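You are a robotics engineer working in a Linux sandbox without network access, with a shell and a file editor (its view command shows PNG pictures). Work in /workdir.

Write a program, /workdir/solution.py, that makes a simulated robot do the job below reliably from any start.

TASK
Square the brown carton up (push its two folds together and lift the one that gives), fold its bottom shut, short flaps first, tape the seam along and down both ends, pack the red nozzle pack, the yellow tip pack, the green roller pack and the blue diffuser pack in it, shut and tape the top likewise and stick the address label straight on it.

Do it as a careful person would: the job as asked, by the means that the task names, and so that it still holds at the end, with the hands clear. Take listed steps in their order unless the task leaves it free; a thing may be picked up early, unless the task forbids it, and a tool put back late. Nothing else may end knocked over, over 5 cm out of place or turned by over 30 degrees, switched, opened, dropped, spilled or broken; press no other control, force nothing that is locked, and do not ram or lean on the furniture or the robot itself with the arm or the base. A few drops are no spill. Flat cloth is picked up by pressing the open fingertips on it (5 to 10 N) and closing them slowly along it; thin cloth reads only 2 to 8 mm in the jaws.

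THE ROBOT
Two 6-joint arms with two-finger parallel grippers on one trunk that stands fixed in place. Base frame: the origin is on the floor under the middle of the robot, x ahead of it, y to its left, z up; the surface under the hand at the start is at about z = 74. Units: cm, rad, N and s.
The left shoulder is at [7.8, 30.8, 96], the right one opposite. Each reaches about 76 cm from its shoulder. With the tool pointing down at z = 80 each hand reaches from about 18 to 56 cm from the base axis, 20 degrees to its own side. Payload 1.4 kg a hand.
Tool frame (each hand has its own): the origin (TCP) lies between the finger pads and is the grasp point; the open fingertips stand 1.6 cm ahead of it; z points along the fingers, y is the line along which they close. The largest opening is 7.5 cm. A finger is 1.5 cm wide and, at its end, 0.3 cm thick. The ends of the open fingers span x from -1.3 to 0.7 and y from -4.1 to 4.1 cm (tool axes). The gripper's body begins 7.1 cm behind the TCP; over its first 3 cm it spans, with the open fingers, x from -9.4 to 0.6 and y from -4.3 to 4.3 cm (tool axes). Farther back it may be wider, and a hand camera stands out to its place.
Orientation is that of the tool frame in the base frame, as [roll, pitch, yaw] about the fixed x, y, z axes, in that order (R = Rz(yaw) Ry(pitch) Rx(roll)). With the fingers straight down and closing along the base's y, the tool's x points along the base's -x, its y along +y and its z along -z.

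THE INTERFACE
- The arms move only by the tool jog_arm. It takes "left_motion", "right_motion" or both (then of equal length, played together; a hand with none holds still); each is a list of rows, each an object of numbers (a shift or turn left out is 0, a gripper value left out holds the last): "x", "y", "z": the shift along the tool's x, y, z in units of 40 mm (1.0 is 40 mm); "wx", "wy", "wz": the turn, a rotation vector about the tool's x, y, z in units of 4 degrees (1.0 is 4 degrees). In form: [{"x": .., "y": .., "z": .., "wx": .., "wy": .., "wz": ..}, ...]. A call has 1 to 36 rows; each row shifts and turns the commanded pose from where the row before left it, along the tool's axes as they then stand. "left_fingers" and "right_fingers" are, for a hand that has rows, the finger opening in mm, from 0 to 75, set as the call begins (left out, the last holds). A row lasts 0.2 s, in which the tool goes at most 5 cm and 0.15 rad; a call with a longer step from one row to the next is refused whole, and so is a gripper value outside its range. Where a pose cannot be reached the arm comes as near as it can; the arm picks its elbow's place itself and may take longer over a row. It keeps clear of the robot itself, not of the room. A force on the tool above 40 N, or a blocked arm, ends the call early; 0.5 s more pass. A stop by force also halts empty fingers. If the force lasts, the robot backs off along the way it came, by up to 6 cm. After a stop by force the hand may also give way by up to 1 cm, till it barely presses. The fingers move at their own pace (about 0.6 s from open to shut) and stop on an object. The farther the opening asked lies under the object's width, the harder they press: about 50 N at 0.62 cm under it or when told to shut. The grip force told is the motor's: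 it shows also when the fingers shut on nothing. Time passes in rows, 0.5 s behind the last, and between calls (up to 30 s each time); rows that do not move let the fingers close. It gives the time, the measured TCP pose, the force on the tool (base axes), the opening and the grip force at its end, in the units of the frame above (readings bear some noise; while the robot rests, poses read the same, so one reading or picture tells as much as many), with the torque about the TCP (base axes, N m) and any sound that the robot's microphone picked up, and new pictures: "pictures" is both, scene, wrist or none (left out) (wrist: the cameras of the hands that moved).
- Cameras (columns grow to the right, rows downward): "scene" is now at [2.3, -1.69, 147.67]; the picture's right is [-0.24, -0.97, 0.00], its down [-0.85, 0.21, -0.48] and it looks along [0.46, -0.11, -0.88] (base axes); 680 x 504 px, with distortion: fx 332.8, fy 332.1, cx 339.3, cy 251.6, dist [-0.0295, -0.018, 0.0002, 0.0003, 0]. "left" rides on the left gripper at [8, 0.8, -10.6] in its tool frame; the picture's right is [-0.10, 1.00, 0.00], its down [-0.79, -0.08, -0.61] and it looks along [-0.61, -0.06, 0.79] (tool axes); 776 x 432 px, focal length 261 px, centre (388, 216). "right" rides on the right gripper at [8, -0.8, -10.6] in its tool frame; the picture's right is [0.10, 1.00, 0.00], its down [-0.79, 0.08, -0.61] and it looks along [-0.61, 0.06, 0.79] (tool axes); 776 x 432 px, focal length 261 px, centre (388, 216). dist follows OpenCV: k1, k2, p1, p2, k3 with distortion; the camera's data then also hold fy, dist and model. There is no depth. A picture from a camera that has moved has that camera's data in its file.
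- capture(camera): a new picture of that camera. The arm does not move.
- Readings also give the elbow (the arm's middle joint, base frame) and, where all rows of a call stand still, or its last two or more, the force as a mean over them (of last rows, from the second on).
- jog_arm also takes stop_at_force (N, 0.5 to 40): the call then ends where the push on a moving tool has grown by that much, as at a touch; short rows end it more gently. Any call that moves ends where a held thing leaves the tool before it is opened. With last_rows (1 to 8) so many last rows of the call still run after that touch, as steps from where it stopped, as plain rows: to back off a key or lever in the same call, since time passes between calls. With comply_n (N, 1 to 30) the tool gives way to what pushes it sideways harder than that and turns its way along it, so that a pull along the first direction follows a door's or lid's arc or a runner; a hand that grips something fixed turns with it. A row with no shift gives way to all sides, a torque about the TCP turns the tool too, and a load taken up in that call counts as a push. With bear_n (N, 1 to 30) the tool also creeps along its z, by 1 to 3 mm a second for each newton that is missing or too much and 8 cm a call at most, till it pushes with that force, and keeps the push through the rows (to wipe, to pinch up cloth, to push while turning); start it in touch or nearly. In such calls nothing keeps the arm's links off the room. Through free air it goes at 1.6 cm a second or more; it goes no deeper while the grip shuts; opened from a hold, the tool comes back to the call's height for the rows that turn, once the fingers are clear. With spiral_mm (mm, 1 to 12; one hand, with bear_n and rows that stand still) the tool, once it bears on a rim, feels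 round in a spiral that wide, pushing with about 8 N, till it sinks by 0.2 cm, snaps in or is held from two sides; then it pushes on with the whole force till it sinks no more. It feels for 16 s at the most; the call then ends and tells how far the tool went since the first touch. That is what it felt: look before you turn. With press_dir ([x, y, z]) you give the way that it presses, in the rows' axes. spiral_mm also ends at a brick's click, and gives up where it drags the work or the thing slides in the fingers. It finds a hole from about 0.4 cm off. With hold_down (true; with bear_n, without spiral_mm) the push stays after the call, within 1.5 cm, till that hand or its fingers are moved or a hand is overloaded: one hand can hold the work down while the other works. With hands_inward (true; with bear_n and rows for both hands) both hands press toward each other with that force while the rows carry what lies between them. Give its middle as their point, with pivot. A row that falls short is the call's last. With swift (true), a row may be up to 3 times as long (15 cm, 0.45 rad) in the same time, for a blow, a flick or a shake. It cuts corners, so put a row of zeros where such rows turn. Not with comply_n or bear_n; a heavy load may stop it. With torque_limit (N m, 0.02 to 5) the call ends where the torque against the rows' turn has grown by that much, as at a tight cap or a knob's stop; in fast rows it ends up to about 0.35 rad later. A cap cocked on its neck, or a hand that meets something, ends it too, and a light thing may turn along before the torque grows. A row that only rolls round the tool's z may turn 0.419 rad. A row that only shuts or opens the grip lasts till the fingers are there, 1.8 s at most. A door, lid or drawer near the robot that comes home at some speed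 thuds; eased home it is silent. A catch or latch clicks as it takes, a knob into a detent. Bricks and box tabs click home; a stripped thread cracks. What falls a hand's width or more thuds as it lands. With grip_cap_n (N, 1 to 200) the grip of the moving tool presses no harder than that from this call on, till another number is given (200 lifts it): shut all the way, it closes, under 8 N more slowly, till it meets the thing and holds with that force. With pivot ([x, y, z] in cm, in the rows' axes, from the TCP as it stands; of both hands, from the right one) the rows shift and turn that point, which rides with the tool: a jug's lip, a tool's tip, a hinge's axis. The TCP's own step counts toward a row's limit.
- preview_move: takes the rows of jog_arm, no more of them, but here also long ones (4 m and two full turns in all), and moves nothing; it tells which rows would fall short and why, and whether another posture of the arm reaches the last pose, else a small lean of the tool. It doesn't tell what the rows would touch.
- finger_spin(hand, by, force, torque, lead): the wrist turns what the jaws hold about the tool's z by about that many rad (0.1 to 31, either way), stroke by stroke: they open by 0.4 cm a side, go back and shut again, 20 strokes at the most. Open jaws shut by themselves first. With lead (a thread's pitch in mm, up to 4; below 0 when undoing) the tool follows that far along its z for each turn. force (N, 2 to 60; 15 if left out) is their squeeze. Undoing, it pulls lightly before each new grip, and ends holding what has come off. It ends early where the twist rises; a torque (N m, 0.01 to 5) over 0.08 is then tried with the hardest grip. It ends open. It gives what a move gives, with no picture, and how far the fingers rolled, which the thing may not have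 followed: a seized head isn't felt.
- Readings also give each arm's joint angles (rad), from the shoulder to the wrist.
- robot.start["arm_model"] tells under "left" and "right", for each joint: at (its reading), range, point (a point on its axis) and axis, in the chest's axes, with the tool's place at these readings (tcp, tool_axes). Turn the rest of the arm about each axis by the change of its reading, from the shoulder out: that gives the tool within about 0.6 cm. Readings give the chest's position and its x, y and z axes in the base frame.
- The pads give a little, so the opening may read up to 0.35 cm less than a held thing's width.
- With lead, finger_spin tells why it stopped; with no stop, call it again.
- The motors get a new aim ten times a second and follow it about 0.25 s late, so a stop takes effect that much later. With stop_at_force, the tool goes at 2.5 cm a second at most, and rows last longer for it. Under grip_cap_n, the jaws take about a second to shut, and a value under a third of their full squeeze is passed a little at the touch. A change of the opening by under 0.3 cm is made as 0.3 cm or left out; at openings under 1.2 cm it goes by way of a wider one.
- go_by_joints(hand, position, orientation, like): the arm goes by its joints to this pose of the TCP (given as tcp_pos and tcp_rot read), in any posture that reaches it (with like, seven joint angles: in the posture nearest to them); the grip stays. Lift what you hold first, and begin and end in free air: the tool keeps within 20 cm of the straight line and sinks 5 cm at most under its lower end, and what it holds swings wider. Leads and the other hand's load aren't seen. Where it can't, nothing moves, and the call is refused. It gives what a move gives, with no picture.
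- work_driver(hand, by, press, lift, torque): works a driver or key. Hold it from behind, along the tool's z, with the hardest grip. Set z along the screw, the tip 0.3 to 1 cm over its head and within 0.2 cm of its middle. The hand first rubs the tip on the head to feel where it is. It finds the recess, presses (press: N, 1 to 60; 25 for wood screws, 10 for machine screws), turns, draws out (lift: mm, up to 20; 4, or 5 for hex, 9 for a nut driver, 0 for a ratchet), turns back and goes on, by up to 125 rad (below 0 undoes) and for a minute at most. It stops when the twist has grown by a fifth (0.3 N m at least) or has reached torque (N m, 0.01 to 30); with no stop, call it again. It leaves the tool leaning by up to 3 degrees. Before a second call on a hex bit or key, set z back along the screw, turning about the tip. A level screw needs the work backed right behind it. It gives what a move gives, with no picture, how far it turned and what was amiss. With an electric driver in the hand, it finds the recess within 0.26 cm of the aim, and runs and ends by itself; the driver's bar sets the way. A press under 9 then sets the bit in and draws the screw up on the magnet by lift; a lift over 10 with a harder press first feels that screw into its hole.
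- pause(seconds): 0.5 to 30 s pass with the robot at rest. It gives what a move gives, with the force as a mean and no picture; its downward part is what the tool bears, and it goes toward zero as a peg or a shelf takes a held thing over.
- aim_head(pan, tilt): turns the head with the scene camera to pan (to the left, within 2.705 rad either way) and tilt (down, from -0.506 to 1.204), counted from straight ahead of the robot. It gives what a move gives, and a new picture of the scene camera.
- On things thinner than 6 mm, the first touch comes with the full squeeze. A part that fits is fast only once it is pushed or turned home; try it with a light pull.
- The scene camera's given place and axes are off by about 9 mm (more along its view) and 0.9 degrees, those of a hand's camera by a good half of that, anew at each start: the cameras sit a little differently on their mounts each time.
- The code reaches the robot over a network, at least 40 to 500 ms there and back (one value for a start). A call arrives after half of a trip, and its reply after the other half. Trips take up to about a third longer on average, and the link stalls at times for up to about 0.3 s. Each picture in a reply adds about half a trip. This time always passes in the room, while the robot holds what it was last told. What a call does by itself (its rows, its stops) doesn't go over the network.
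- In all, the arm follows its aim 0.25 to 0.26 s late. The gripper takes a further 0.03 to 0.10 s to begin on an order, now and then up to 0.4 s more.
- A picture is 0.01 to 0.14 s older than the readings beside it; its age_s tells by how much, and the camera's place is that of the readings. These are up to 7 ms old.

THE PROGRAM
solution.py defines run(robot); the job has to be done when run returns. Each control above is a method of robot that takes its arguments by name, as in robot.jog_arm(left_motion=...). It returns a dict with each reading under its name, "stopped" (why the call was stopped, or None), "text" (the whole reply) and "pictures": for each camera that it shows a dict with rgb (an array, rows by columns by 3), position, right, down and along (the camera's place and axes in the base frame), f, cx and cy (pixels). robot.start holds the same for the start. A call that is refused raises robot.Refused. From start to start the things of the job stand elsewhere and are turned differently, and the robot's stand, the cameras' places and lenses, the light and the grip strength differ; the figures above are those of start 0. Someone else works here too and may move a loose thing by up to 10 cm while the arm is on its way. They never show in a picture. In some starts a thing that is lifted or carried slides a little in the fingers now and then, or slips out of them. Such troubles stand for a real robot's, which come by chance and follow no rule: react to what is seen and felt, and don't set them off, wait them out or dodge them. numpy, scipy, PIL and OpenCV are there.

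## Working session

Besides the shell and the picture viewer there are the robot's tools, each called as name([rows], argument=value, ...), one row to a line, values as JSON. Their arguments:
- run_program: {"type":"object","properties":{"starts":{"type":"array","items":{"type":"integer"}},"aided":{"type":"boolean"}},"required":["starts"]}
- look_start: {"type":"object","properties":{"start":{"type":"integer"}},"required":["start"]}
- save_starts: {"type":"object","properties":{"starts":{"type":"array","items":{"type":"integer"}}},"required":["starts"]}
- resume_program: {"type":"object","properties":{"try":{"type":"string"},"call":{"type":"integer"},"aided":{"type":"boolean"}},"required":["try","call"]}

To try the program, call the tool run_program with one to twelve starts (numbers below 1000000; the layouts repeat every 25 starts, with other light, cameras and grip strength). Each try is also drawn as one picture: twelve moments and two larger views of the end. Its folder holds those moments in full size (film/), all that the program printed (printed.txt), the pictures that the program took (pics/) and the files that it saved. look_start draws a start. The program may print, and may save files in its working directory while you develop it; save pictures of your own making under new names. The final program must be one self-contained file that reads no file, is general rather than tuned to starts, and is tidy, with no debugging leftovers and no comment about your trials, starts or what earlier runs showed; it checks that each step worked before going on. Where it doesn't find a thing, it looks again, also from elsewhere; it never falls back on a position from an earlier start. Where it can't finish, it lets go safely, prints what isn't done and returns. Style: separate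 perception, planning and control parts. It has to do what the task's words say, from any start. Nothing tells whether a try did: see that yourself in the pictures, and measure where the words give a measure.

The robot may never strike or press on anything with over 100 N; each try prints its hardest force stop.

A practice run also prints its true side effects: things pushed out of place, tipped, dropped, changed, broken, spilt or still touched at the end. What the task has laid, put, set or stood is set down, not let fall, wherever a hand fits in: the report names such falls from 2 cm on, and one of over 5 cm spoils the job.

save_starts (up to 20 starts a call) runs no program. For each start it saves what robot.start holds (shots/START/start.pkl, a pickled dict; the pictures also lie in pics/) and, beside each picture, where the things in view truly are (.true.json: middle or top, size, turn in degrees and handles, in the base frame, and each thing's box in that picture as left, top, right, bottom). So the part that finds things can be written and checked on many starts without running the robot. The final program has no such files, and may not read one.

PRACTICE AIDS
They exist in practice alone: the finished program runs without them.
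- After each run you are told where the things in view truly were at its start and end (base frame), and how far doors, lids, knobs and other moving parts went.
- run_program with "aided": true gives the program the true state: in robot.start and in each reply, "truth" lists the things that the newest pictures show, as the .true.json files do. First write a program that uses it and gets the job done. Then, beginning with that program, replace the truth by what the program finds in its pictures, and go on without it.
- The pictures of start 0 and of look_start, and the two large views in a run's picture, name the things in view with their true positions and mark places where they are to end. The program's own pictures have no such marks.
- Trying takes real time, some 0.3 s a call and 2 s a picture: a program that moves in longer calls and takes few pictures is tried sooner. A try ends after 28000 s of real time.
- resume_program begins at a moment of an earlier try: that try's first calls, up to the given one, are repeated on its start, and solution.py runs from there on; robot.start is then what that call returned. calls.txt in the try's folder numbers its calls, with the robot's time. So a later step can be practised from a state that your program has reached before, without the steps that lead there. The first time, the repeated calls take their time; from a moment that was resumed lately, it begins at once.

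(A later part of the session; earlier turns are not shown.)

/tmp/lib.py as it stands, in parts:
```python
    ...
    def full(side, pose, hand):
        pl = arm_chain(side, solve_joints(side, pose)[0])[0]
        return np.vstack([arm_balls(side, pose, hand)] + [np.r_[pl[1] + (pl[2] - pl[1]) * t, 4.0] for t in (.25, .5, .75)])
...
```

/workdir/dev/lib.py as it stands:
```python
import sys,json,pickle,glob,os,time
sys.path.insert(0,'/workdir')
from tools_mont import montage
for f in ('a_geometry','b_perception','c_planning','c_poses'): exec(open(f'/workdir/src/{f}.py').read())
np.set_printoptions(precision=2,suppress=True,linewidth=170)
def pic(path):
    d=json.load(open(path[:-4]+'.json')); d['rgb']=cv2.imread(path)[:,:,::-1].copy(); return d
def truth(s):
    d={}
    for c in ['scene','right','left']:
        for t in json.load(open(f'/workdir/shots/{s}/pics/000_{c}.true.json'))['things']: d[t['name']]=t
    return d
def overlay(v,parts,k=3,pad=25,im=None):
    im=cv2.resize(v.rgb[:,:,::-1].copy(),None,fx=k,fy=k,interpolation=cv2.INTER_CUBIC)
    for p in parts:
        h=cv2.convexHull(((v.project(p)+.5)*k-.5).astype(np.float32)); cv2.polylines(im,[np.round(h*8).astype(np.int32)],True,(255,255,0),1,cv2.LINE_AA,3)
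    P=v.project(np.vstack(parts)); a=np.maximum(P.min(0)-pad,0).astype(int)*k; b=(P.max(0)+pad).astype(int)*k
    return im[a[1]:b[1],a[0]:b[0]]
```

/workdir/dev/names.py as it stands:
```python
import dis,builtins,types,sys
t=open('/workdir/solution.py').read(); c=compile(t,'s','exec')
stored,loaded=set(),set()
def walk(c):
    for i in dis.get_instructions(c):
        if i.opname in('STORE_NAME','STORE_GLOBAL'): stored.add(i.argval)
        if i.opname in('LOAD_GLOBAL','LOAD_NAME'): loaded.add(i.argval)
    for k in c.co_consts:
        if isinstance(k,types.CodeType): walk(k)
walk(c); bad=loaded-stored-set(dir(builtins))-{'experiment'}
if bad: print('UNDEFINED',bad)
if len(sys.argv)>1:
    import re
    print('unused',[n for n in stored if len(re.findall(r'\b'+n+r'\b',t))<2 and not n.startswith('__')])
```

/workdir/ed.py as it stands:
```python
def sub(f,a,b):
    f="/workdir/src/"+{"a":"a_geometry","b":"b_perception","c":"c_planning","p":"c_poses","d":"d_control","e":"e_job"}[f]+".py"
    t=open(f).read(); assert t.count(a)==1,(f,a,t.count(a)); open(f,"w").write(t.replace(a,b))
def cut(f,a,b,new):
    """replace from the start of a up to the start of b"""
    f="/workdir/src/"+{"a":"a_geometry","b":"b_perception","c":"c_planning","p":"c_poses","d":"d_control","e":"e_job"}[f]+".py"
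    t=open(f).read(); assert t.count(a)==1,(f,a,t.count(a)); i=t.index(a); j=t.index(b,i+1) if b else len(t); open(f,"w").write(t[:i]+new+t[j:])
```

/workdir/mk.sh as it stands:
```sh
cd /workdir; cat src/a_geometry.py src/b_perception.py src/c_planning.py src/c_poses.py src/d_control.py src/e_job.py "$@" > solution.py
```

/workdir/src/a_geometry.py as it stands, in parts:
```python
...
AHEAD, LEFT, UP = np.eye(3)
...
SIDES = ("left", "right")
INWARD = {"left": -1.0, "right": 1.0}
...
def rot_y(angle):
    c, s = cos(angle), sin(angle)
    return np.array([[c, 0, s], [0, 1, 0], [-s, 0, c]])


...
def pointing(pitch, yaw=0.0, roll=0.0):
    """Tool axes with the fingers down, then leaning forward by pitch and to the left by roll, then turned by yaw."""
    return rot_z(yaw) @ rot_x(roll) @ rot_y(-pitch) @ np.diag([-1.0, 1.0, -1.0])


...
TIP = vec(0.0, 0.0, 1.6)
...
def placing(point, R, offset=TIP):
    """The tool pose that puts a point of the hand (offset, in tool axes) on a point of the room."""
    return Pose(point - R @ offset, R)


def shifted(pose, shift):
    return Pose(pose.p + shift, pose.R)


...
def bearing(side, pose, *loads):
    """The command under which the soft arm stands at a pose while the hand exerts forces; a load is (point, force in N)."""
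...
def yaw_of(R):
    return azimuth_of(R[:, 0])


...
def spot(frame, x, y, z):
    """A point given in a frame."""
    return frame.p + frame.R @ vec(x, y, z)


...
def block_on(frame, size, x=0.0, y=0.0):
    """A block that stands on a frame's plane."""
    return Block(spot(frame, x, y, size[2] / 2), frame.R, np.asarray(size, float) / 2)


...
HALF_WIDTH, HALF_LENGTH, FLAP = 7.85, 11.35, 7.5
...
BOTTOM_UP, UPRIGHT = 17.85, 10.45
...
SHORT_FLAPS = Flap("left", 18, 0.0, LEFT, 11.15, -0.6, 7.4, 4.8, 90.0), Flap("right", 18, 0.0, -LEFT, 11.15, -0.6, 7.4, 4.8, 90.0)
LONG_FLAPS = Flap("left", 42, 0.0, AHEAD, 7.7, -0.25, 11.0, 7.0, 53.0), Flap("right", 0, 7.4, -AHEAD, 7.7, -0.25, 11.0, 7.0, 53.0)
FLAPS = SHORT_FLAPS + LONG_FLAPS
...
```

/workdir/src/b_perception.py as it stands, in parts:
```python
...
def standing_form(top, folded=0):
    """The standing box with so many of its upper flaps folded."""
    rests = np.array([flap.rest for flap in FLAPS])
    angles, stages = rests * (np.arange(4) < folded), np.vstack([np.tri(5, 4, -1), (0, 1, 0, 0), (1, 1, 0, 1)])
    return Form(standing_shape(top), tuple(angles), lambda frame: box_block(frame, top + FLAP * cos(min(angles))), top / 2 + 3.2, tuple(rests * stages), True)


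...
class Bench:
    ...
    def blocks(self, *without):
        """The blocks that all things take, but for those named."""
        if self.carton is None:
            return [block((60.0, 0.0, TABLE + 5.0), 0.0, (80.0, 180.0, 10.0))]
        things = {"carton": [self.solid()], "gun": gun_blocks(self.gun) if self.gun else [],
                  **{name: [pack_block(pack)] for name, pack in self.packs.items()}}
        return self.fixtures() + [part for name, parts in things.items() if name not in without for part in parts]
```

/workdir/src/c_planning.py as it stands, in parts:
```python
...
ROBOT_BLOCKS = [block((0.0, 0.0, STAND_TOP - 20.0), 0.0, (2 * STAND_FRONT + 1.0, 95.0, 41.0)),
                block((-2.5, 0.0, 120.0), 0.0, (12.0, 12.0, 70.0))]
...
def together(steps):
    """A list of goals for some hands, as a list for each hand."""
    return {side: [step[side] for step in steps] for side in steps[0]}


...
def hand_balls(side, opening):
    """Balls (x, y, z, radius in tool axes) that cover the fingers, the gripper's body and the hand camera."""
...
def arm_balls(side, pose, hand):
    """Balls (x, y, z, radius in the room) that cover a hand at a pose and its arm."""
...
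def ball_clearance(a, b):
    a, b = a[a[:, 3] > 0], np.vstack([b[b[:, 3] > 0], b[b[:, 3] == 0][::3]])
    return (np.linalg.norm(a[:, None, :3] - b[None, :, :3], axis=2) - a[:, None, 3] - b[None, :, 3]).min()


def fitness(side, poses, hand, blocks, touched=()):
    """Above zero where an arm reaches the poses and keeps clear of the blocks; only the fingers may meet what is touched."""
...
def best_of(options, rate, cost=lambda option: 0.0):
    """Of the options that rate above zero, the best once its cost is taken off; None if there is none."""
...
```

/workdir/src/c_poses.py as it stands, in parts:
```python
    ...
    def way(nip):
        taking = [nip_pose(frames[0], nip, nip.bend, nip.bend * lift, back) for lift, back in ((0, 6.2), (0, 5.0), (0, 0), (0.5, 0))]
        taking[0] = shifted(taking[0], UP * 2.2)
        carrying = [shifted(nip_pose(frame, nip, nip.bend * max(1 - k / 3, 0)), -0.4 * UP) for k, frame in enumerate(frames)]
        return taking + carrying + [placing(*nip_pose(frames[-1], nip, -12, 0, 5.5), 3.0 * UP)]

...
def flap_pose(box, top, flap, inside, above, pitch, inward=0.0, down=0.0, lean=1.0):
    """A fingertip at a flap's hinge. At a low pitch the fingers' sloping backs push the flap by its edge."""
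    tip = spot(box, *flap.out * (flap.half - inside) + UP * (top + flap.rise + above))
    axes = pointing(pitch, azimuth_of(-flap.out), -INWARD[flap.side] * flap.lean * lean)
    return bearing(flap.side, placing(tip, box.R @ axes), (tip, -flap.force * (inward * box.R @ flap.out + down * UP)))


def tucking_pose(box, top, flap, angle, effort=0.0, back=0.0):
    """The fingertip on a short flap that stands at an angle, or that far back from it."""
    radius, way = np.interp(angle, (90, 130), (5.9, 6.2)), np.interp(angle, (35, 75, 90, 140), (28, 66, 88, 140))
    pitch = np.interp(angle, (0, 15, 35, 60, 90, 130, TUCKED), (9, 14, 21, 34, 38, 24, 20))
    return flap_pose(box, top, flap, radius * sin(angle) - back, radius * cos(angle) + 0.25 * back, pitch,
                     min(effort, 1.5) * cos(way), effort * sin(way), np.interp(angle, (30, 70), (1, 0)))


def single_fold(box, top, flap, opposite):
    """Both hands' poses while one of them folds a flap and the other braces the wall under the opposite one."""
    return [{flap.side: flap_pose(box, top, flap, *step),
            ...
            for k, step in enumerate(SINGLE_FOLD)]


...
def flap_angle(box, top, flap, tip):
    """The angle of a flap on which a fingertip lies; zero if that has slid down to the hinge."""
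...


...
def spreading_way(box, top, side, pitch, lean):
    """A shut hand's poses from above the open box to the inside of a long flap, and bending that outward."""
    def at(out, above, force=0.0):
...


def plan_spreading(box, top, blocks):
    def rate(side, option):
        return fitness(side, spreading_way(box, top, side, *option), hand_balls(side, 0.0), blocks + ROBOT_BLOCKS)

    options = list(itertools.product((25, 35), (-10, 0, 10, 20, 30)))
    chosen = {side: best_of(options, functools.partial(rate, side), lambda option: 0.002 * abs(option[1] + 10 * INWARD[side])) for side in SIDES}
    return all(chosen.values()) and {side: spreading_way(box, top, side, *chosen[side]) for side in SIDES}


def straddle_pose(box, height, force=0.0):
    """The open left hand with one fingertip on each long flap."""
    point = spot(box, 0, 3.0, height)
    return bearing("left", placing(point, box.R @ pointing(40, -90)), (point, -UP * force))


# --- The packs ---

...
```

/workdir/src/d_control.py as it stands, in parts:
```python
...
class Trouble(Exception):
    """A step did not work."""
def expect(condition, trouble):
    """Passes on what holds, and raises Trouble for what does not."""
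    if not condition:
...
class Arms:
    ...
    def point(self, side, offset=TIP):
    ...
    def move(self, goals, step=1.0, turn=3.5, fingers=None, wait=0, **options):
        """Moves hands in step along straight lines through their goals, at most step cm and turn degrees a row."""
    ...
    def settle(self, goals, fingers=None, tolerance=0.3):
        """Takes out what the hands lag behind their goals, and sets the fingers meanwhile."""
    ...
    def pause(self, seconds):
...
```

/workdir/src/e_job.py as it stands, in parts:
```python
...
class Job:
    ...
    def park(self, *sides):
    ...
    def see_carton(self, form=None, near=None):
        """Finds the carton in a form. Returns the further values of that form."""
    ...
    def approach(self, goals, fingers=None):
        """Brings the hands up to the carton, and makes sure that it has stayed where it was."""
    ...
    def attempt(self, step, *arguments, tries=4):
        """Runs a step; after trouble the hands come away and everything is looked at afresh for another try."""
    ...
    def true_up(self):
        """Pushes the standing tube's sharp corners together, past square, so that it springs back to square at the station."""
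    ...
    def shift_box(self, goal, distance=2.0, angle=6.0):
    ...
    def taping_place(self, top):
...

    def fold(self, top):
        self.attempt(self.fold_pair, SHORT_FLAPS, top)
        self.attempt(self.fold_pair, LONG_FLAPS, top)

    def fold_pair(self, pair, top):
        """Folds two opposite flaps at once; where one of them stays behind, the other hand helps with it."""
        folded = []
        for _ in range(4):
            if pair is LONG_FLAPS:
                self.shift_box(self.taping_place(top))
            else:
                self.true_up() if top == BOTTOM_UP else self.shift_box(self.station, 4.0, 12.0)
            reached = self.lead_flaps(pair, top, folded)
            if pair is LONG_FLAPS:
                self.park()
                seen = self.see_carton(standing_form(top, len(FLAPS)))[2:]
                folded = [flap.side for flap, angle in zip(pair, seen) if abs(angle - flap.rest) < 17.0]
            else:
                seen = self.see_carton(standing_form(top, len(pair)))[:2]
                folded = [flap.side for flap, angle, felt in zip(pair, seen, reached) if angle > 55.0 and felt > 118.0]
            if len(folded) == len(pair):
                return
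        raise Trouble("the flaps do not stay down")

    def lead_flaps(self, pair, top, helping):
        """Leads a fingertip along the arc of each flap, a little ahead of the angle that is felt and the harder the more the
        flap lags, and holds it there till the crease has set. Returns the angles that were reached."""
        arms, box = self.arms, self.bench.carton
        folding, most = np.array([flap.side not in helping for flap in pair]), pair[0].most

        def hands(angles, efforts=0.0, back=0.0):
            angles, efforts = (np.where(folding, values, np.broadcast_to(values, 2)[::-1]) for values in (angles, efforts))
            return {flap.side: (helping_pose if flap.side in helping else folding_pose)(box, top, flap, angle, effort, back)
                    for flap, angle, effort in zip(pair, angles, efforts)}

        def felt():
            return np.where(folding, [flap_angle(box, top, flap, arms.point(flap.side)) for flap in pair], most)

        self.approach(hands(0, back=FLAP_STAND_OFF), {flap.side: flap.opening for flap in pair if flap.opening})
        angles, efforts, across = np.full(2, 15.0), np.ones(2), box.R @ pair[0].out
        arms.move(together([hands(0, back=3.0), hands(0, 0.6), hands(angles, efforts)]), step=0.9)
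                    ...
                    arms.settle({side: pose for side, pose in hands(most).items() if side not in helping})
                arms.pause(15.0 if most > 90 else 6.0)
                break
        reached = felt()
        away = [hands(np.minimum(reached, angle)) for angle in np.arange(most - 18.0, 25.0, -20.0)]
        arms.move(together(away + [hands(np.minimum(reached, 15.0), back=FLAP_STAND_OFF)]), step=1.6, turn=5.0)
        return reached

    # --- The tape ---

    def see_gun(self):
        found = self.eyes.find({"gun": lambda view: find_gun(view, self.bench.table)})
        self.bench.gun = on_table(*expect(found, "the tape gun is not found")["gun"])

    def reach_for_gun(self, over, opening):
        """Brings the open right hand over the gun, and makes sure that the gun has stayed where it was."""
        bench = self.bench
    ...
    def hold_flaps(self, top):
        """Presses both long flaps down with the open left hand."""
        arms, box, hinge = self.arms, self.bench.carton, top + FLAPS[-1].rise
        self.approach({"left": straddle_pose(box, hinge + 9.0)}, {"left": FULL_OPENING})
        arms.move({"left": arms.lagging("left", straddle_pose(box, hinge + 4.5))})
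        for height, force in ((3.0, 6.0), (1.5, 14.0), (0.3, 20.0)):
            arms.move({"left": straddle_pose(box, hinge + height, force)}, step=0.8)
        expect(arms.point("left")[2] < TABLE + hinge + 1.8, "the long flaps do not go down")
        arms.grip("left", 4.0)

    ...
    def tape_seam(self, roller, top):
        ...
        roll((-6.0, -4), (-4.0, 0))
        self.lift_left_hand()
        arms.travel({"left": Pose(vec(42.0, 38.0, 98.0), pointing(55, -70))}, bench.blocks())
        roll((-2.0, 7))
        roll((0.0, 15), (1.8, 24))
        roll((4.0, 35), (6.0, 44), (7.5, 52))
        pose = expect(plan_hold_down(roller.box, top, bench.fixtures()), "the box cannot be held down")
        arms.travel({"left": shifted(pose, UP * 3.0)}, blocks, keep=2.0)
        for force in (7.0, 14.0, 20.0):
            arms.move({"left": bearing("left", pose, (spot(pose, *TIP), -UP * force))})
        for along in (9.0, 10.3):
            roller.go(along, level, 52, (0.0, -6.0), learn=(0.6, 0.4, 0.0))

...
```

```bash
cd /workdir; grep -n "^def \|^class \|^[A-Z_, ]* = " src/b_perception.py src/c_planning.py | cut -c1-170; sed -n '/^Form = /,/^def top_face/p' src/b_perception.py; cat dev/t_help.py
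```

```text
src/b_perception.py:10:COLOURS = {"card": (-76, -36, 0.21), "red": (-30, 15, 0.4), "yellow": (-100, -71, 0.35), "green": (-170, -120, 0.3),
src/b_perception.py:12:TOP_VIEW = np.stack(np.meshgrid(np.arange(15.0, 100.0, 0.2), np.arange(-90.0, 70.0, 0.2), indexing="ij"), axis=-1)
src/b_perception.py:15:class View:
src/b_perception.py:98:def fit_outline(view, evidence, shape, guesses, steps, margin=4.0):
src/b_perception.py:134:def calibrate_head(pictures):
src/b_perception.py:164:def find_table(view):
src/b_perception.py:176:def find_leaflet(view, table):
src/b_perception.py:195:def cylinder(middle, radius, half):
src/b_perception.py:200:def flat_shape(values):
src/b_perception.py:204:def tube_shape(values):
src/b_perception.py:211:def lying_shape(values):
src/b_perception.py:215:def standing_shape(top):
src/b_perception.py:228:def pack_shape(size):
src/b_perception.py:232:def label_shape(values):
src/b_perception.py:237:def gun_shape(values):
src/b_perception.py:243:def search(view, evidence, shape, middles, yaws, more=(), more_steps=()):
src/b_perception.py:255:def card_middles(view, table):
src/b_perception.py:260:def find_flat_carton(view, table):
src/b_perception.py:276:def filled_in(mask):
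src/b_perception.py:284:def pack_evidence(view, name):
src/b_perception.py:294:def find_pack(view, name, table, taken=()):
src/b_perception.py:305:def shows_inside(view, name, box):
src/b_perception.py:310:def find_gun(view, table):
src/b_perception.py:315:def label_evidence(view):
src/b_perception.py:320:def find_label(view, table):
src/b_perception.py:330:FLAT = Form(flat_shape, (), flat_block)
src/b_perception.py:331:LYING = Form(lying_shape, (), lambda frame: block_on(frame, (BOTTOM_UP, 2 * HALF_LENGTH, 2 * HALF_WIDTH)))
src/b_perception.py:334:def tube_form(lean):
src/b_perception.py:340:def standing_form(top, folded=0):
src/b_perception.py:347:def shut_form(top):
src/b_perception.py:351:def trusted(fit):
src/b_perception.py:355:def find_carton(view, table, form, near):
src/b_perception.py:376:def find_pack_below(view, name, near):
src/b_perception.py:384:def find_roller(view, gun):
src/b_perception.py:397:def find_roller_end(view, box, place):
src/b_perception.py:407:def top_face(view, solid):
src/b_perception.py:417:def taped_share(view, box, top):
src/b_perception.py:431:def find_stuck_label(view, box):
src/b_perception.py:441:class Bench:
src/c_planning.py:7:TABLE_BLOCK = block((70.0, 0.0, TABLE - 10.0), 0.0, (110.0, 200.0, 20.0))
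src/c_planning.py:8:ROBOT_BLOCKS = [block((0.0, 0.0, STAND_TOP - 20.0), 0.0, (2 * STAND_FRONT + 1.0, 95.0, 41.0)),
src/c_planning.py:10:PARKED = {side: Pose(vec(20.0, -50.0 * INWARD[side], 98.0), pointing(10, -55 * INWARD[side])) for side in SIDES}
src/c_planning.py:13:def other(side):
src/c_planning.py:17:def together(steps):
src/c_planning.py:23:def hand_balls(side, opening):
src/c_planning.py:36:def arm_balls(side, pose, hand):
src/c_planning.py:45:def ball_clearance(a, b):
src/c_planning.py:50:def fitness(side, poses, hand, blocks, touched=()):
src/c_planning.py:60:def best_of(options, rate, cost=lambda option: 0.0):
src/c_planning.py:72:def joint_line(a, b):
src/c_planning.py:77:def plan_travel(side, start, goal, hand, blocks, other_arm, keep):
src/c_planning.py:125:def in_step(ways, hands):
Form = namedtuple("Form", "shape more solid firm others standing", defaults=[8.8, (), False])
FLAT = Form(flat_shape, (), flat_block)
LYING = Form(lying_shape, (), lambda frame: block_on(frame, (BOTTOM_UP, 2 * HALF_LENGTH, 2 * HALF_WIDTH)))


def tube_form(lean):
    over = -SHORT_WALL * cos(lean)
    size = 2 * HALF_TUBE, 2 * HALF_LENGTH + abs(over), 0.7 + SHORT_WALL * sin(lean)
    return Form(tube_shape, (lean,), lambda frame: block_on(frame, size, y=over / 2), others=((45.0,), (65.0,), (90.0,)))


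def standing_form(top, folded=0):
    """The standing box with so many of its upper flaps folded."""
    rests = np.array([flap.rest for flap in FLAPS])
    angles, stages = rests * (np.arange(4) < folded), np.vstack([np.tri(5, 4, -1), (0, 1, 0, 0), (1, 1, 0, 1)])
    return Form(standing_shape(top), tuple(angles), lambda frame: box_block(frame, top + FLAP * cos(min(angles))), top / 2 + 3.2, tuple(rests * stages), True)


def shut_form(top):
    return Form(standing_shape(top), (), lambda frame: box_block(frame, top), top / 2 + 3.2, (), True)


def trusted(fit):
    return fit.misfit < 0.14 and fit.seen > 0.45


def find_carton(view, table, form, near):
    """The carton in a form, where it is expected or else anywhere."""
    card = cv2.morphologyEx((view.coloured("card") > 0.5).astype(np.uint8), cv2.MORPH_CLOSE, np.ones((3, 3)))
    holes = np.zeros(card.shape, np.uint8)
    cv2.drawContours(holes, cv2.findContours(card, cv2.RETR_EXTERNAL, cv2.CHAIN_APPROX_SIMPLE)[0], -1, 1, -1)
    evidence = np.maximum(view.evidence("card"), 2.0 * cv2.erode(holes, np.ones((3, 3))) - 1).astype(np.float32)
    evidence[cv2.dilate(view.coloured("tape").astype(np.float32), np.ones((3, 3))) > 0.9] = 0.0
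    steps, yaw = (10.0,) * len(form.more), yaw_of(near.R)

    def fitted(place, *choices):
        return fit_outline(view, evidence, form.shape, [(*place, *more) for more in choices], (1.0, 1.0, 4.0, *steps))

    fit = fitted((*near.p[:2], yaw), form.more, *form.others)
    if form is FLAT:
        return fit if trusted(fit) else find_flat_carton(view, table)
    if not trusted(fit) or fit.misfit > 0.025:
        anywhere = search(view, evidence, form.shape, card_middles(view, table), yaw + np.arange(-80, 90, 10), form.more, steps)
        fit = anywhere if not trusted(fit) or trusted(anywhere) and anywhere.misfit < 0.6 * fit.misfit else fit
    return fitted(fit.values[:3], *form.others) if form.others and trusted(fit) else fit


def find_pack_below(view, name, near):
    """A pack as a hand's camera sees it, between the dark fingers."""
    evidence, _ = pack_evidence(view, name)
    evidence = np.where(view.tones[2] < -1.0, np.maximum(evidence, 0), evidence)
    guesses = [(near.p[0] + x, near.p[1] + y, yaw_of(near.R)) for x in (-1.5, 0, 1.5) for y in (-1.5, 0, 1.5)]
    return fit_outline(view, evidence, pack_shape(near.size), guesses, (0.7, 0.7, 5.0), 2.0)


def find_roller(view, gun):
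    """The gun in the hand, near a pose; the first two values tell how far its roller is off along x and y."""
    strip = np.vstack([cylinder(GUN_ROLLER, ROLLER_RADIUS, TAPE_WIDTH / 2), [(7.5, -2.2, z) for z in (-2.4, 2.4)]])
    parts = strip, cylinder(GUN_ROLL, ROLL_RADIUS, TAPE_WIDTH / 2), corners(GUN_HANDLE)

    def shape(values):
        turned = rot_x(values[2]) @ rot_y(values[3]) @ gun.R
        return [spot(gun, *GUN_ROLLER) + vec(*values[:2], 0) + (part - GUN_ROLLER) @ turned.T for part in parts]

    guesses = [(x, y, 0, 0) for x in (-2, 0, 2) for y in (-2, 0, 2)]
    return fit_outline(view, view.evidence("gun"), shape, guesses, (0.8, 0.8, 3.0, 3.0), 1.5)


def find_roller_end(view, box, place):
    """The roller on the box's top, near a place in the box's frame, by its black end; the values tell how far it is off."""
    disc = cylinder(np.zeros(3), 0.7, 0.0)[:18:2] @ rot_y(90).T
    offsets = np.array([(x, y, 0.0) for x in np.arange(-2.5, 2.55, 0.1) for y in np.arange(-1.6, 1.7, 0.2)])
    on, *beyond = (view.sample(view.tones[2], box.p + (place + offsets[:, None] + disc - AHEAD * out) @ box.R.T).mean(axis=1)
                   for out in (2.7, 3.8, 4.4, 5.0))
    contrast = np.min(beyond, axis=0) - on - 0.05 * np.linalg.norm(offsets, axis=1)
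    return Fit(offsets[contrast.argmax()], 0.0, contrast.max())


def top_face(view, solid):
from lib import *
import lib
for top in (BOTTOM_UP,UPRIGHT):
  for b in ((41,-8,60),(44,-7,57),(48,-7,57),(48,-10,62),(48,-4,62)):
    box=on_table(*b)
    for pair in (LONG_FLAPS,LONG_FLAPS[::-1]):
        out=[]
        for P in single_fold(box,top,*pair):
            B=[arm_balls(x.side,P[x.side],hand_balls(x.side,x.opening)) for x in pair]
            out.append("%4.1f/%.2f,%.2f"%(ball_clearance(*B),*(reach_margin(s,P[s]) for s in SIDES)))
        print(top,b,pair[0].side[0],*out,'%.2f'%folding_fitness(box,top,[]))
  for b in ((38,-4,0),(43,-4,5),(47,-4,0)):
    box=on_table(*b); w=plan_spreading(box,top,[])
    if not w: print(b,None); continue
    ends=[block_on(Pose(spot(box,0,s*11.15,0),box.R),(14.8,0.3,top+6.9)) for s in (-1,1)]
    print(b,[ "%4.1f/%.2f,%.2f e%.1f"%(ball_clearance(*(arm_balls(s,w[s][k],hand_balls(s,0.0)) for s in SIDES)),*(reach_margin(s,w[s][k]) for s in SIDES),min(clearance(arm_balls(s,w[s][k],hand_balls(s,0.0)),ends) for s in SIDES)) for k in range(4)],[w[s][0].R[:,2].round(2) for s in SIDES])
```

```bash
cd /workdir; cat > /tmp/e1.py <<'EOF'
from ed import sub,cut
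cut('p','# A flap springs back by two fifths','def flap_pose','''# A flap springs back by two fifths, so the short ones are bent far into the box.
FLAP_STAND_OFF, TUCKED = 5.2, 148.0

# The way of a hand that folds one flap: how far inside and above the hinge its tip is, its pitch and its efforts inward and down.
SINGLE_FOLD = ((-5.7, 6.3, 4, 0.0, 0.0), (-3.2, 5.0, 4, 0.15, 0.0), (-0.5, 4.6, 4, 0.75, 0.5), (2.6, 3.4, 4, 0.75, 0.6),
               (4.5, 1.8, 18, 0.3, 0.7), (5.3, 0.0, 32, 0.0, 1.3))
BRACING_PITCH = {"left": 45, "right": 58}


''')
cut('p','def single_fold','def flap_angle','''def single_fold(box, top, flap, opposite, effort=1.0):
    """Both hands' poses while one of them folds a flap and the other braces the wall under the opposite one."""
    return [{flap.side: flap_pose(box, top, flap, inside, above, pitch, effort * inward, effort * down),
             opposite.side: flap_pose(box, top, opposite, -0.8 if inward * effort or down * effort else -3.8, -2.2, BRACING_PITCH[opposite.side],
                                      0.8 * effort * inward, 0.0, 1.4 if opposite.lean > 30 else 1.0)}
            for inside, above, pitch, inward, down in SINGLE_FOLD]


''')
cut('p','def spreading_way','def plan_spreading','''def spreading_way(box, top, side, pitch, lean):
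    """A shut hand's poses from above the open box to the inside of a long flap, and bending that outward."""
    def at(out, along, above, force=0.0):
        tip = spot(box, INWARD[side] * out, -INWARD[side] * along, top + above)
        return bearing(side, placing(tip, box.R @ rot_y(-lean) @ pointing(pitch, 90 * INWARD[side])), (tip, box.R @ AHEAD * INWARD[side] * force))
    return [at(4.0, 4.0, 11.0), at(4.0, 4.0, 5.2), at(6.0, 1.5, 5.2), at(7.2, 0.0, 5.2, 2.0), at(9.0, 0.0, 5.0, 5.5)]


''')
sub('p','''0.04 + folding_fitness(box, top, SHORT_FLAPS, blocks) for top in (BOTTOM_UP, UPRIGHT)))''','''0.04 + tucking_fitness(box, top, blocks) for top in (BOTTOM_UP, UPRIGHT)))''')
sub('p','''def folding_fitness(box, top, blocks):''','''def tucking_fitness(box, top, blocks):
    return min(fitness(flap.side, [tucking_pose(box, top, flap, 0, 0.0, FLAP_STAND_OFF)] + [tucking_pose(box, top, flap, angle, 1.0) for angle in (0, 45, 90, 130)],
                       hand_balls(flap.side, 0.0), blocks) for flap in SHORT_FLAPS)


def folding_fitness(box, top, blocks):''')
EOF
PYTHONPATH=/workdir python3 /tmp/e1.py; grep -n -A6 "^def folding_fitness" src_bak7/c_poses.py; sed -i 's/for k in range(4)\],\[w/for k in range(5)],[w/' dev/t_help.py; ./mk.sh; cd dev; python3 t_help.py | cut -c1-250
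```

```text
246:def folding_fitness(box, top, pair, blocks):
247-    return min(fitness(flap.side, [folding_pose(box, top, flap, *step) for step in ((0, 0, FLAP_STAND_OFF), (18, 1), (60, 1.5), (flap.most, 1.5))],
248-                       hand_balls(flap.side, 0.0), blocks) for flap in pair)
249-
250-
251-def straddle_pose(box, height, force=0.0):
252-    """The open left hand with one fingertip on each long flap."""
17.85 (41, -8, 60) l 18.8/0.59,0.48 12.8/0.64,0.51  8.0/0.70,0.52  4.6/0.76,0.52  7.1/0.71,0.51 10.1/0.67,0.51 0.15
17.85 (41, -8, 60) r 19.6/0.35,0.19 14.1/0.42,0.25 10.4/0.42,0.33  8.0/0.42,0.34  8.8/0.42,0.58 10.5/0.42,0.85 0.15
17.85 (44, -7, 57) l 18.8/0.49,0.52 12.7/0.54,0.58  7.7/0.60,0.58  4.3/0.65,0.58  6.9/0.61,0.58  9.9/0.56,0.57 0.15
17.85 (44, -7, 57) r 19.6/0.22,0.16 14.1/0.31,0.21 10.2/0.31,0.28  7.7/0.31,0.27  8.7/0.31,0.55 10.4/0.31,0.84 0.15
17.85 (48, -7, 57) l 18.8/0.45,0.67 12.7/0.49,0.73  7.3/0.55,0.74  3.9/0.61,0.74  6.8/0.57,0.73  9.8/0.51,0.73 0.10
17.85 (48, -7, 57) r 19.6/0.18,0.10 14.0/0.27,0.13  9.9/0.27,0.17  7.4/0.27,0.11  8.5/0.27,0.46 10.2/0.27,0.78 0.10
17.85 (48, -10, 62) l 18.8/0.58,0.66 12.7/0.62,0.70  7.4/0.67,0.67  4.1/0.73,0.67  6.8/0.69,0.69 10.0/0.65,0.71 0.10
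17.85 (48, -10, 62) r 19.6/0.38,0.10 14.0/0.44,0.13 10.0/0.44,0.19  7.5/0.44,0.16  8.5/0.44,0.44 10.1/0.44,0.73 0.10
17.85 (48, -4, 62) l 18.8/0.49,0.75 12.7/0.53,0.82  7.5/0.59,0.80  4.1/0.65,0.80  6.9/0.61,0.82  9.9/0.56,0.81 0.05
17.85 (48, -4, 62) r 19.6/0.23,0.05 14.0/0.31,0.07  9.9/0.31,0.10  7.4/0.31,-0.11  8.5/0.31,0.35 10.1/0.31,0.74 0.05
(38, -4, 0) [' 3.1/0.40,0.17 e7.5', ' 3.1/0.64,0.42 e4.2', ' 5.3/0.65,0.40 e3.9', ' 5.9/0.62,0.38 e3.4', ' 7.2/0.60,0.26 e5.3'] [array([ 0.16, -0.42, -0.89]), array([ 0.  ,  0.57, -0.82])]
(43, -4, 5) [' 1.9/0.35,0.23 e7.4', ' 1.9/0.60,0.49 e3.9', ' 3.1/0.60,0.39 e4.0', ' 3.3/0.57,0.27 e3.4', ' 4.5/0.55,0.15 e5.3'] [array([ 0.19, -0.41, -0.89]), array([ 0.09,  0.58, -0.81])]
(47, -4, 0) [' 1.7/0.18,0.42 e7.3', ' 1.7/0.48,0.71 e3.7', ' 1.2/0.48,0.52 e3.9', ' 3.0/0.48,0.40 e3.4', ' 4.7/0.47,0.28 e4.9'] [array([ 0.16, -0.42, -0.89]), array([ 0.28,  0.57, -0.77])]
10.45 (41, -8, 60) l 18.8/0.59,0.33 12.8/0.64,0.36  8.0/0.70,0.39  4.7/0.76,0.39  7.3/0.71,0.37 10.4/0.58,0.35 0.15
10.45 (41, -8, 60) r 19.6/0.35,0.48 14.1/0.42,0.53 10.6/0.42,0.62  8.2/0.42,0.62  9.0/0.42,0.86 10.8/0.42,0.95 0.15
10.45 (44, -7, 57) l 18.8/0.49,0.35 12.7/0.54,0.36  7.6/0.60,0.41  4.3/0.65,0.41  7.0/0.61,0.37 10.1/0.55,0.35 0.15
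10.45 (44, -7, 57) r 19.6/0.22,0.45 14.1/0.31,0.50 10.5/0.31,0.57  8.0/0.31,0.56  8.8/0.31,0.82 10.7/0.31,0.98 0.15
10.45 (48, -7, 57) l 18.8/0.45,0.35 12.7/0.49,0.36  7.3/0.55,0.41  3.9/0.61,0.41  6.8/0.57,0.37 10.0/0.51,0.35 0.15
10.45 (48, -7, 57) r 19.6/0.18,0.39 14.0/0.27,0.42 10.2/0.27,0.48  7.7/0.27,0.38  8.6/0.27,0.74 10.5/0.27,0.95 0.15
10.45 (48, -10, 62) l 18.8/0.58,0.35 12.7/0.62,0.36  7.5/0.67,0.39  4.2/0.73,0.39  7.0/0.69,0.37 10.3/0.51,0.35 0.15
10.45 (48, -10, 62) r 19.6/0.38,0.39 14.0/0.44,0.43 10.2/0.44,0.49  7.7/0.44,0.47  8.6/0.44,0.72 10.4/0.44,0.95 0.15
10.45 (48, -4, 62) l 18.8/0.49,0.35 12.7/0.53,0.36  7.5/0.59,0.41  4.2/0.65,0.41  7.0/0.61,0.37 10.1/0.54,0.35 0.15
10.45 (48, -4, 62) r 19.6/0.23,0.36 14.1/0.31,0.38 10.2/0.31,0.42  7.6/0.31,0.26  8.6/0.31,0.61 10.4/0.31,0.94 0.15
(38, -4, 0) [' 4.9/0.70,0.23 e7.4', ' 4.9/0.92,0.46 e3.9', ' 7.4/0.93,0.42 e3.8', ' 7.0/0.91,0.38 e3.6', ' 8.6/0.88,0.24 e5.3'] [array([ 0.16, -0.42, -0.89]), array([-0.14,  0.57, -0.81])]
(43, -4, 5) [' 0.2/0.66,0.46 e7.5', ' 0.2/0.88,0.68 e4.9', ' 3.0/0.89,0.55 e5.1', ' 2.2/0.86,0.42 e4.5', ' 3.9/0.84,0.29 e5.3'] [array([ 0.19, -0.41, -0.89]), array([ 0.12,  0.43, -0.89])]
(47, -4, 0) [' 1.9/0.55,0.45 e7.4', ' 1.9/0.79,0.67 e3.9', ' 3.1/0.79,0.47 e4.0', ' 4.5/0.78,0.34 e3.5', ' 6.6/0.76,0.21 e5.3'] [array([ 0.16, -0.42, -0.89]), array([ 0.14,  0.57, -0.81])]
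```

```bash
cd /workdir; cat > /tmp/e1.py <<'EOF'
from ed import sub,cut
cut('p','def plan_spreading','def straddle_pose','''def plan_spreading(box, top, blocks):
    """Both hands' ways for bending the long flaps outward, or None."""
    ends = [block_on(shifted(box, box.R @ flap.out * flap.half), (2 * flap.reach, 0.3, top + FLAP)) for flap in SHORT_FLAPS]
    ways = {side: [spreading_way(box, top, side, pitch, lean) for pitch in (25, 35, 45) for lean in range(-20, 31, 10)] for side in SIDES}
    usable = [[(fitness(side, way, hand_balls(side, 0.0), [*blocks, *ends, *ROBOT_BLOCKS]), way) for way in ways[side]] for side in SIDES]

    def rate(pair):
        (left_margin, left), (right_margin, right) = pair
        apart = min(ball_clearance(*(arm_balls(side, pose, hand_balls(side, 0.0)) for side, pose in zip(SIDES, poses))) for poses in zip(left, right))
        return min(left_margin, right_margin, (apart - 2.5) / 25)

    pair = best_of(list(itertools.product(*usable)), rate, lambda pair: -0.05 * sum(abs(way[0].R[:, 2] @ UP) for _, way in pair) + 0.1)
    return pair and {side: way for side, (_, way) in zip(SIDES, pair)}


''')
cut('e','    def fold(self, top):','    # --- The tape ---','''    def fold(self, top):
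        self.attempt(self.fold_short_flaps, top)
        self.attempt(self.fold_long_flaps, top)

    def fold_short_flaps(self, top):
        """Tucks both short flaps in at once; one that stays behind is folded on its own."""
        folded = [False, False]
        for turn in range(4):
            self.true_up() if top == BOTTOM_UP and not any(folded) else self.shift_box(self.station, 4.0, 12.0)
            if turn or top == UPRIGHT:
                self.spread_long_flaps(top)
            if any(folded):
                self.fold_flap(top, *SHORT_FLAPS[::-1 if folded[0] else 1])
            felt = self.tuck_short_flaps(top)
            seen = self.see_carton(standing_form(top, len(SHORT_FLAPS)))[:2]
            folded = (felt > 118.0) & (seen > 55.0)
            if all(folded):
                return
        raise Trouble("the short flaps do not stay down")

    def spread_long_flaps(self, top):
        """Bends the long flaps a little outward, since one that leans inward catches the short flaps."""
        ways = expect(plan_spreading(self.bench.carton, top, self.bench.blocks("carton")), "the long flaps cannot be spread")
        self.approach({side: way[0] for side, way in ways.items()})
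        self.arms.move({side: way[1:] for side, way in ways.items()})
        self.arms.pause(3.0)
        self.arms.move({side: way[-3::-1] for side, way in ways.items()}, step=1.6)

    def tuck_short_flaps(self, top):
        """Leads a fingertip along the arc of each short flap, a little ahead of the angle that is felt and the harder the more
        the flap lags, and holds it there till the crease has set. Returns the angles that were reached."""
        arms, box = self.arms, self.bench.carton

        def hands(angles, efforts=0.0, back=0.0):
            return {flap.side: tucking_pose(box, top, flap, angle, effort, back) for flap, angle, effort in zip(SHORT_FLAPS, np.broadcast_to(angles, 2), np.broadcast_to(efforts, 2))}

        def felt():
            return np.array([flap_angle(box, top, flap, arms.point(flap.side)) for flap in SHORT_FLAPS])

        self.approach(hands(0, back=FLAP_STAND_OFF))
        angles, efforts, along = np.full(2, 15.0), np.ones(2), box.R @ LEFT
        arms.move(together([hands(0, back=3.0), hands(0, 0.6), hands(angles, efforts)]), step=0.9)
        box = shifted(box, along * np.mean([(arms.point(side) - spot(pose, *TIP)) @ along for side, pose in hands(angles).items()]))
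        for _ in range(14):
            efforts = np.clip(efforts * np.where(felt() < angles - 11.0, 1.25, 0.8), 1.0, 3.1)
            angles = np.minimum(np.clip(felt(), 8.0, felt().min() + 20.0) + 21.0, TUCKED)
            arms.move(hands(angles, efforts), step=0.8)
            if felt().min() > 0.8 * TUCKED:
                arms.move(hands(TUCKED, 1.0), step=0.8)
                arms.settle(hands(TUCKED))
                arms.pause(15.0)
                break
        reached = felt()
        away = [hands(np.minimum(reached, angle)) for angle in np.arange(TUCKED - 18.0, 25.0, -20.0)]
        arms.move(together(away + [hands(np.minimum(reached, 15.0), back=FLAP_STAND_OFF)]), step=1.6, turn=5.0)
        return reached

    def fold_long_flaps(self, top):
        folded = [False, False]
        for _ in range(3):
            felt = []
            for k, flap in enumerate(LONG_FLAPS):
                if not folded[k]:
                    self.shift_box(self.taping_place(top), 2.5, 7.0)
                    felt.append(self.fold_flap(top, flap, LONG_FLAPS[1 - k]))
                    self.see_carton(standing_form(top, len(FLAPS) if any(folded) else len(SHORT_FLAPS) + 1 + k))
            self.park()
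            folded = np.abs(self.see_carton()[2:] - [flap.rest for flap in LONG_FLAPS]) < 17.0
            if all(folded):
                return
        expect(min(felt) > 70.0, "the long flaps do not stay down")

    def fold_flap(self, top, flap, opposite):
        """Folds one flap flat while the other hand braces the box, and holds it a while. Returns the angle that is felt."""
        arms, box = self.arms, self.bench.carton
        steps = single_fold(box, top, flap, opposite)
        self.approach(steps[0], {each.side: each.opening for each in (flap, opposite) if each.opening})
        arms.move(together(steps[1:]), step=0.9)
        arms.pause(6.0)
        angle = flap_angle(box, top, flap, arms.point(flap.side))
        arms.move(together(single_fold(box, top, flap, opposite, 0.0)[-2::-1]), step=1.6, turn=5.0)
        return angle

''')
sub('e','((3.0, 6.0), (1.5, 14.0), (0.3, 20.0))','((3.0, 6.0), (1.5, 13.0), (0.3, 18.0))')
sub('e','for force in (7.0, 14.0, 20.0):','for force in (6.0, 11.0, 16.0):')
EOF
PYTHONPATH=/workdir python3 /tmp/e1.py; sed -n 50,70p src/c_planning.py;  ./mk.sh; python3 dev/names.py u; cd dev; time python3 t_help.py | cut -c1-250 | grep "^("; cat t_hold.py
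```

```text
def fitness(side, poses, hand, blocks, touched=()):
    """Above zero where an arm reaches the poses and keeps clear of the blocks; only the fingers may meet what is touched."""
    margin = min(reach_margin(side, *poses), 0.15)
    for pose in poses:
        if margin > 0:
            balls = arm_balls(side, pose, hand)
            margin = min(margin, (clearance(balls, blocks) - 0.6) / 10, clearance(balls[balls[:, 3] > 0], [TABLE_BLOCK, *touched]) / 10)
    return margin


def best_of(options, rate, cost=lambda option: 0.0):
    """Of the options that rate above zero, the best once its cost is taken off; None if there is none."""
    best, highest = None, -np.inf
    for price, option in sorted(((cost(option), option) for option in options), key=lambda pair: pair[0]):
        if 0.15 - price <= highest:
            break
        rating = min(rate(option), 0.15)
        if rating > 0 and rating - price > highest:
            best, highest = option, rating - price
    return best

unused ['run']
(38, -4, 0) [' 6.8/0.78,0.17 e7.5', ' 6.8/1.01,0.42 e4.2', ' 9.4/0.99,0.40 e3.9', ' 8.8/0.96,0.38 e3.4', '10.0/0.93,0.26 e5.7'] [array([ 0.45, -0.42, -0.78]), array([ 0.  ,  0.57, -0.82])]
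(43, -4, 5) [' 6.4/0.95,0.23 e7.2', ' 6.4/1.11,0.49 e3.4', ' 7.6/1.15,0.39 e3.7', ' 9.0/1.16,0.27 e2.9', ' 9.9/1.12,0.15 e4.3'] [array([ 0.46, -0.54, -0.71]), array([ 0.09,  0.58, -0.81])]
(47, -4, 0) [' 7.1/0.92,0.55 e7.0', ' 7.1/1.08,0.83 e2.5', ' 6.6/1.14,0.65 e3.4', ' 9.0/1.14,0.53 e2.5', '12.4/1.11,0.41 e4.4'] [array([ 0.41, -0.57, -0.71]), array([ 0.24,  0.71, -0.66])]
(38, -4, 0) [' 6.8/0.88,0.23 e7.4', ' 6.8/1.06,0.46 e3.9', ' 9.6/1.10,0.42 e3.8', ' 8.8/1.08,0.38 e3.6', '10.0/0.96,0.24 e5.6'] [array([ 0.31, -0.42, -0.85]), array([-0.14,  0.57, -0.81])]
(43, -4, 5) [' 6.3/0.86,0.36 e7.3', ' 6.3/1.08,0.58 e3.2', ' 7.6/1.07,0.47 e3.3', ' 7.4/1.03,0.36 e2.6', ' 8.3/1.01,0.22 e5.3'] [array([ 0.35, -0.39, -0.85]), array([-0.06,  0.7 , -0.71])]
(47, -4, 0) [' 6.4/1.08,0.45 e7.2', ' 6.4/1.04,0.67 e3.4', ' 7.6/1.04,0.47 e3.7', '10.7/1.05,0.34 e2.9', '12.1/0.98,0.21 e4.5'] [array([ 0.41, -0.57, -0.71]), array([ 0.14,  0.57, -0.81])]
from lib import *
gun_hand = np.vstack([hand_balls("right", 2.6), GUN_IN_HAND])
for top in (BOTTOM_UP,UPRIGHT):
  for b in ((46.6,-8.2,52),(46.6,-8.2,57),(44.5,-8.3,62),(44,-8,57),(48,-7,57),(41,-8,57)):
    box=on_table(*b); p=plan_hold_down(box,top,[])
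    cl=[ball_clearance(arm_balls("left",p,hand_balls("left",0.0)),arm_balls("right",q,gun_hand)) for q in taping_course(box,top)[1]]
    print(top,b,(box.R.T@(spot(p,*TIP)-box.p)).round(1),(p.R[:,2]).round(2),np.round(cl,1),'%.2f'%reach_margin('left',p))
P={'left':Pose(vec(51.7,-3.4,95.9),None)}
real	0m2.313s
user	0m2.441s
sys	0m0.043s
```

```bash
cd /workdir; cat > /tmp/e1.py <<'EOF'
from ed import sub,cut
sub('p','for yaw in (54, 58)]','for yaw in (55, 58, 61)]')
sub('p','0.002 * abs(yaw_of(box.R) - 57))','0.003 * abs(yaw_of(box.R) - 61))')
EOF
PYTHONPATH=/workdir python3 /tmp/e1.py; ./mk.sh; cd dev; python3 t_hold.py; cat dry.sh; sed -n 1,200p drysim.py | head -150
```

```text
17.85 (46.6, -8.2, 52) [ 3.8 -3.  17.8] [ 0.07 -0.76 -0.64] [2.4 2.9 3.8 1.5 3. ] 0.28
17.85 (46.6, -8.2, 57) [ 3.8 -3.  17.8] [ 0.07 -0.76 -0.64] [2.6 5.3 6.5 1.8 4.9] 0.30
17.85 (44.5, -8.3, 62) [ 3.8 -3.  17.8] [ 0.06 -0.64 -0.77] [3.2 6.  8.6 2.  6. ] 0.21
17.85 (44, -8, 57) [ 3.8 -3.  17.8] [-0.13 -0.75 -0.64] [4.6 6.1 6.7 3.1 5.7] 0.15
17.85 (48, -7, 57) [ 3.8 -3.  17.8] [ 0.07 -0.76 -0.64] [2.5 4.3 5.2 1.8 4.3] 0.24
17.85 (41, -8, 57) [ 3.8 -3.  17.8] [-0.13 -0.75 -0.64] [5.  7.6 7.8 3.4 7.1] 0.37
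10.45 (46.6, -8.2, 52) [ 3.8 -3.  10.5] [-0.13 -0.75 -0.64] [3.8 3.5 3.6 2.7 3.6] 0.10
10.45 (46.6, -8.2, 57) [ 3.8 -3.  10.5] [-0.13 -0.75 -0.64] [4.2 6.2 6.4 2.7 5.6] 0.12
10.45 (44.5, -8.3, 62) [ 3.8 -3.  10.5] [-0.13 -0.75 -0.64] [ 4.5  8.7 10.1  3.   6.8] 0.31
10.45 (44, -8, 57) [ 3.8 -3.  10.5] [-0.13 -0.75 -0.64] [4.5 6.6 8.2 3.  6.8] 0.33
10.45 (48, -7, 57) [ 3.8 -3.  10.5] [ 0.06 -0.64 -0.77] [2.7 3.9 5.  1.6 3.6] 0.18
10.45 (41, -8, 57) [ 3.8 -3.  10.5] [-0.32 -0.69 -0.64] [6.2 7.7 8.1 4.5 7.8] 0.15
cd /workdir/dev
(python3 drysim.py 0 1 2 3 4 5 6 7 8 9 10 11 12 > /tmp/d1.txt 2>&1 & python3 drysim.py 13 14 15 16 17 18 19 20 21 22 23 24 > /tmp/d2.txt 2>&1; wait)
cat /tmp/d1.txt /tmp/d2.txt | sed -E 's/ ((L|R)[rygb])\([^)]*\)/ \1/g; s/tow\([^)]*\)\([^)]*\)\([^)]*\)/tow/g; s/shift\([^)]*\)/S/g; s/ [0-9]+ calls [0-9]+ pics cpu [0-9]+//; s/(pull-.)[a-z]* drag\([^)]*\)/\1/g' | cut -c1-${1:-200}
# kinematic stand-in: follows the rows, things are where the job expects them
from layouts import *
for f in ('d_control','e_job'): exec(open(f'/workdir/src/{f}.py').read(),globals())
import lib
for k,v in list(globals().items()): setattr(lib,k,v)
class R:
    class Refused(Exception): pass
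    def __init__(s,n): s.start=pickle.load(open(f'/workdir/shots/{n}/start.pkl','rb')); s.x=dict(s.start); s.t=0; s.calls=0; s.pics=0
    def jog_arm(s,**k):
        s.x=dict(s.x,stopped=None,text='',heard='rip'); s.calls+=1; s.t+=0.75+0.2*max(len(k.get(h+'_motion',[])) for h in SIDES)
        for h in SIDES:
            p=np.array(s.x[h+'_tcp_pos'],float); Q=Rotation.from_euler('xyz',s.x[h+'_tcp_rot'])
            for r in k.get(h+'_motion',[]):
                assert 4*norm([r[a] for a in 'xyz'])<=5 and np.radians(4*norm([r['w'+a] for a in 'xyz']))<=0.15
                p=p+Q.apply([4*r[a] for a in 'xyz']); Q=Q*Rotation.from_rotvec(np.radians([4*r['w'+a] for a in 'xyz']))
            s.x[h+'_tcp_pos']=p.tolist(); s.x[h+'_tcp_rot']=Q.as_euler('xyz').tolist()
            if h+'_fingers' in k:
                g=k[h+'_fingers']/10
                if g==0 and 'grip_cap_n' in k:
                    f=sys._getframe()
                    while f and f.f_code.co_name not in('take_pack','take_gun','tow_gun','carry_tube'): f=f.f_back
                    if f: g={'take_pack':lambda:PACKS[f.f_locals['name']][1],'carry_tube':lambda:0.27}.get(f.f_code.co_name,lambda:2.6)()
                s.x[h+'_finger_gap']=g
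        return s.x
    def pause(s,seconds): s.t+=seconds; return s.x
notes=[]
_move=Arms.move
def move(self,goals,*a,**k):
    for s,g in goals.items():
        m=min(solve_joints(s,p)[1] for p in (g if isinstance(g,list) else [g]))
        if m<-0.01: notes.append('%s:%s %.2f'%(sys._getframe(1).f_code.co_name,s[0],m))
    return _move(self,goals,*a,**k)
Arms.move=move
_expect=expect
def expect(c,t):
    if t in('the fold does not give','the box has not rolled') or 'gun has moved' in t or 'flap does not fold' in t: return True
    if not c: notes.append('!'+t+'@'+sys._getframe(2).f_code.co_name+'/'+sys._getframe(3).f_code.co_name)
    return _expect(c,t)
Roller.correct=lambda s,o:None
_go=Roller.go
def go(s,a,h,l,f=(0,0),learn=None):
    _go(s,a,h,l,f,(0,0,0)); s.at=vec(0,a,h)
Roller.at=vec(0,0,0); Roller.go=go; Roller.place=lambda s:s.at
_tape=Job.tape
def tape(s,top): Roller.top=top; return _tape(s,top)
Job.tape=tape
def sim(n):
    L=layout(n); r=R(n); job=Job(r); b=job.bench; notes.clear(); g=globals()
    def look():
        job.park(); b.table=L['table']; b.leaflet=[L['leaflet']]; b.label=L['label']; job.gun_home=b.gun=L['gun']; b.carton=L['carton']; b.packs={k:Pack(*v,PACKS[k]) for k,v in L['packs'].items()}
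    def see_carton(form=None,near=None):
        r.pics+=1; b.form,b.carton=form or b.form,near or b.carton; return b.form.more
    def count(*a): r.pics+=1
    job.look_round=look; job.see_carton=see_carton; job.see_things=job.see_gun=count; job.see_pack_below=lambda side,name:count() or b.packs[name]
    class V:
        def evidence(*a): pass
    job.eyes.scene=lambda: count() or V()
    g['find_roller']=lambda *a:Fit(np.zeros(4),0,1); g['taped_share']=lambda *a:(1,5); g['find_label']=lambda *a:Fit(None,1,0); g['fit_outline']=lambda v,e,s,gs,*a:Fit(gs[0],0,1)
    g['top_face']=lambda *a:''; g['shows_inside']=lambda *a:True; job.eyes.hand=lambda s:count(); g['find_roller_end']=lambda *a:Fit(np.zeros(3),0,1); job.see_shut_box=lambda top:(count(),b.carton)
    g['find_stuck_label']=lambda v,box:Fit((0,0,yaw_of(box.R)),0,1)
    for m in ('put_pack','pull_pack','drag','tow_gun','squeeze_along','carry_tube'):
        def w(*a,m=m,f=getattr(job,m),**k):
            notes.append({'put_pack':lambda:job.held[0][0].upper()+job.held[1][0]+show(a[0]),'carry_tube':lambda:'carry'+str(a[0][1].p.round())+str(a[0][1].R[:,2].round(2)),'pull_pack':lambda:'pull-'+a[0],'drag':lambda:'drag'+show(a[0][-1]),'tow_gun':lambda:'tow'+show(a[0][0])+show(a[0][-1])+str(tuple(a[1])).replace(' ',''),'squeeze_along':lambda:('roll' if len(a[0])>6 else 'shift'+show(a[0][-1]))}[m]()); return f(*a,**k)
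        setattr(job,m,w)
    t=time.time(); res='OK'
    job.attempt=lambda step,*a,tries=0: step(*a)
    for name,step in job.steps():
        try: step()
        except Trouble as e: res='FAIL '+name; break
    print(n,res,'%.0fs %d calls %d pics cpu %.0f'%(r.t,r.calls,r.pics,time.time()-t),' '.join(notes),flush=True)
for n in (range(25) if len(sys.argv)<2 else map(int,sys.argv[1:])): sim(n)
```

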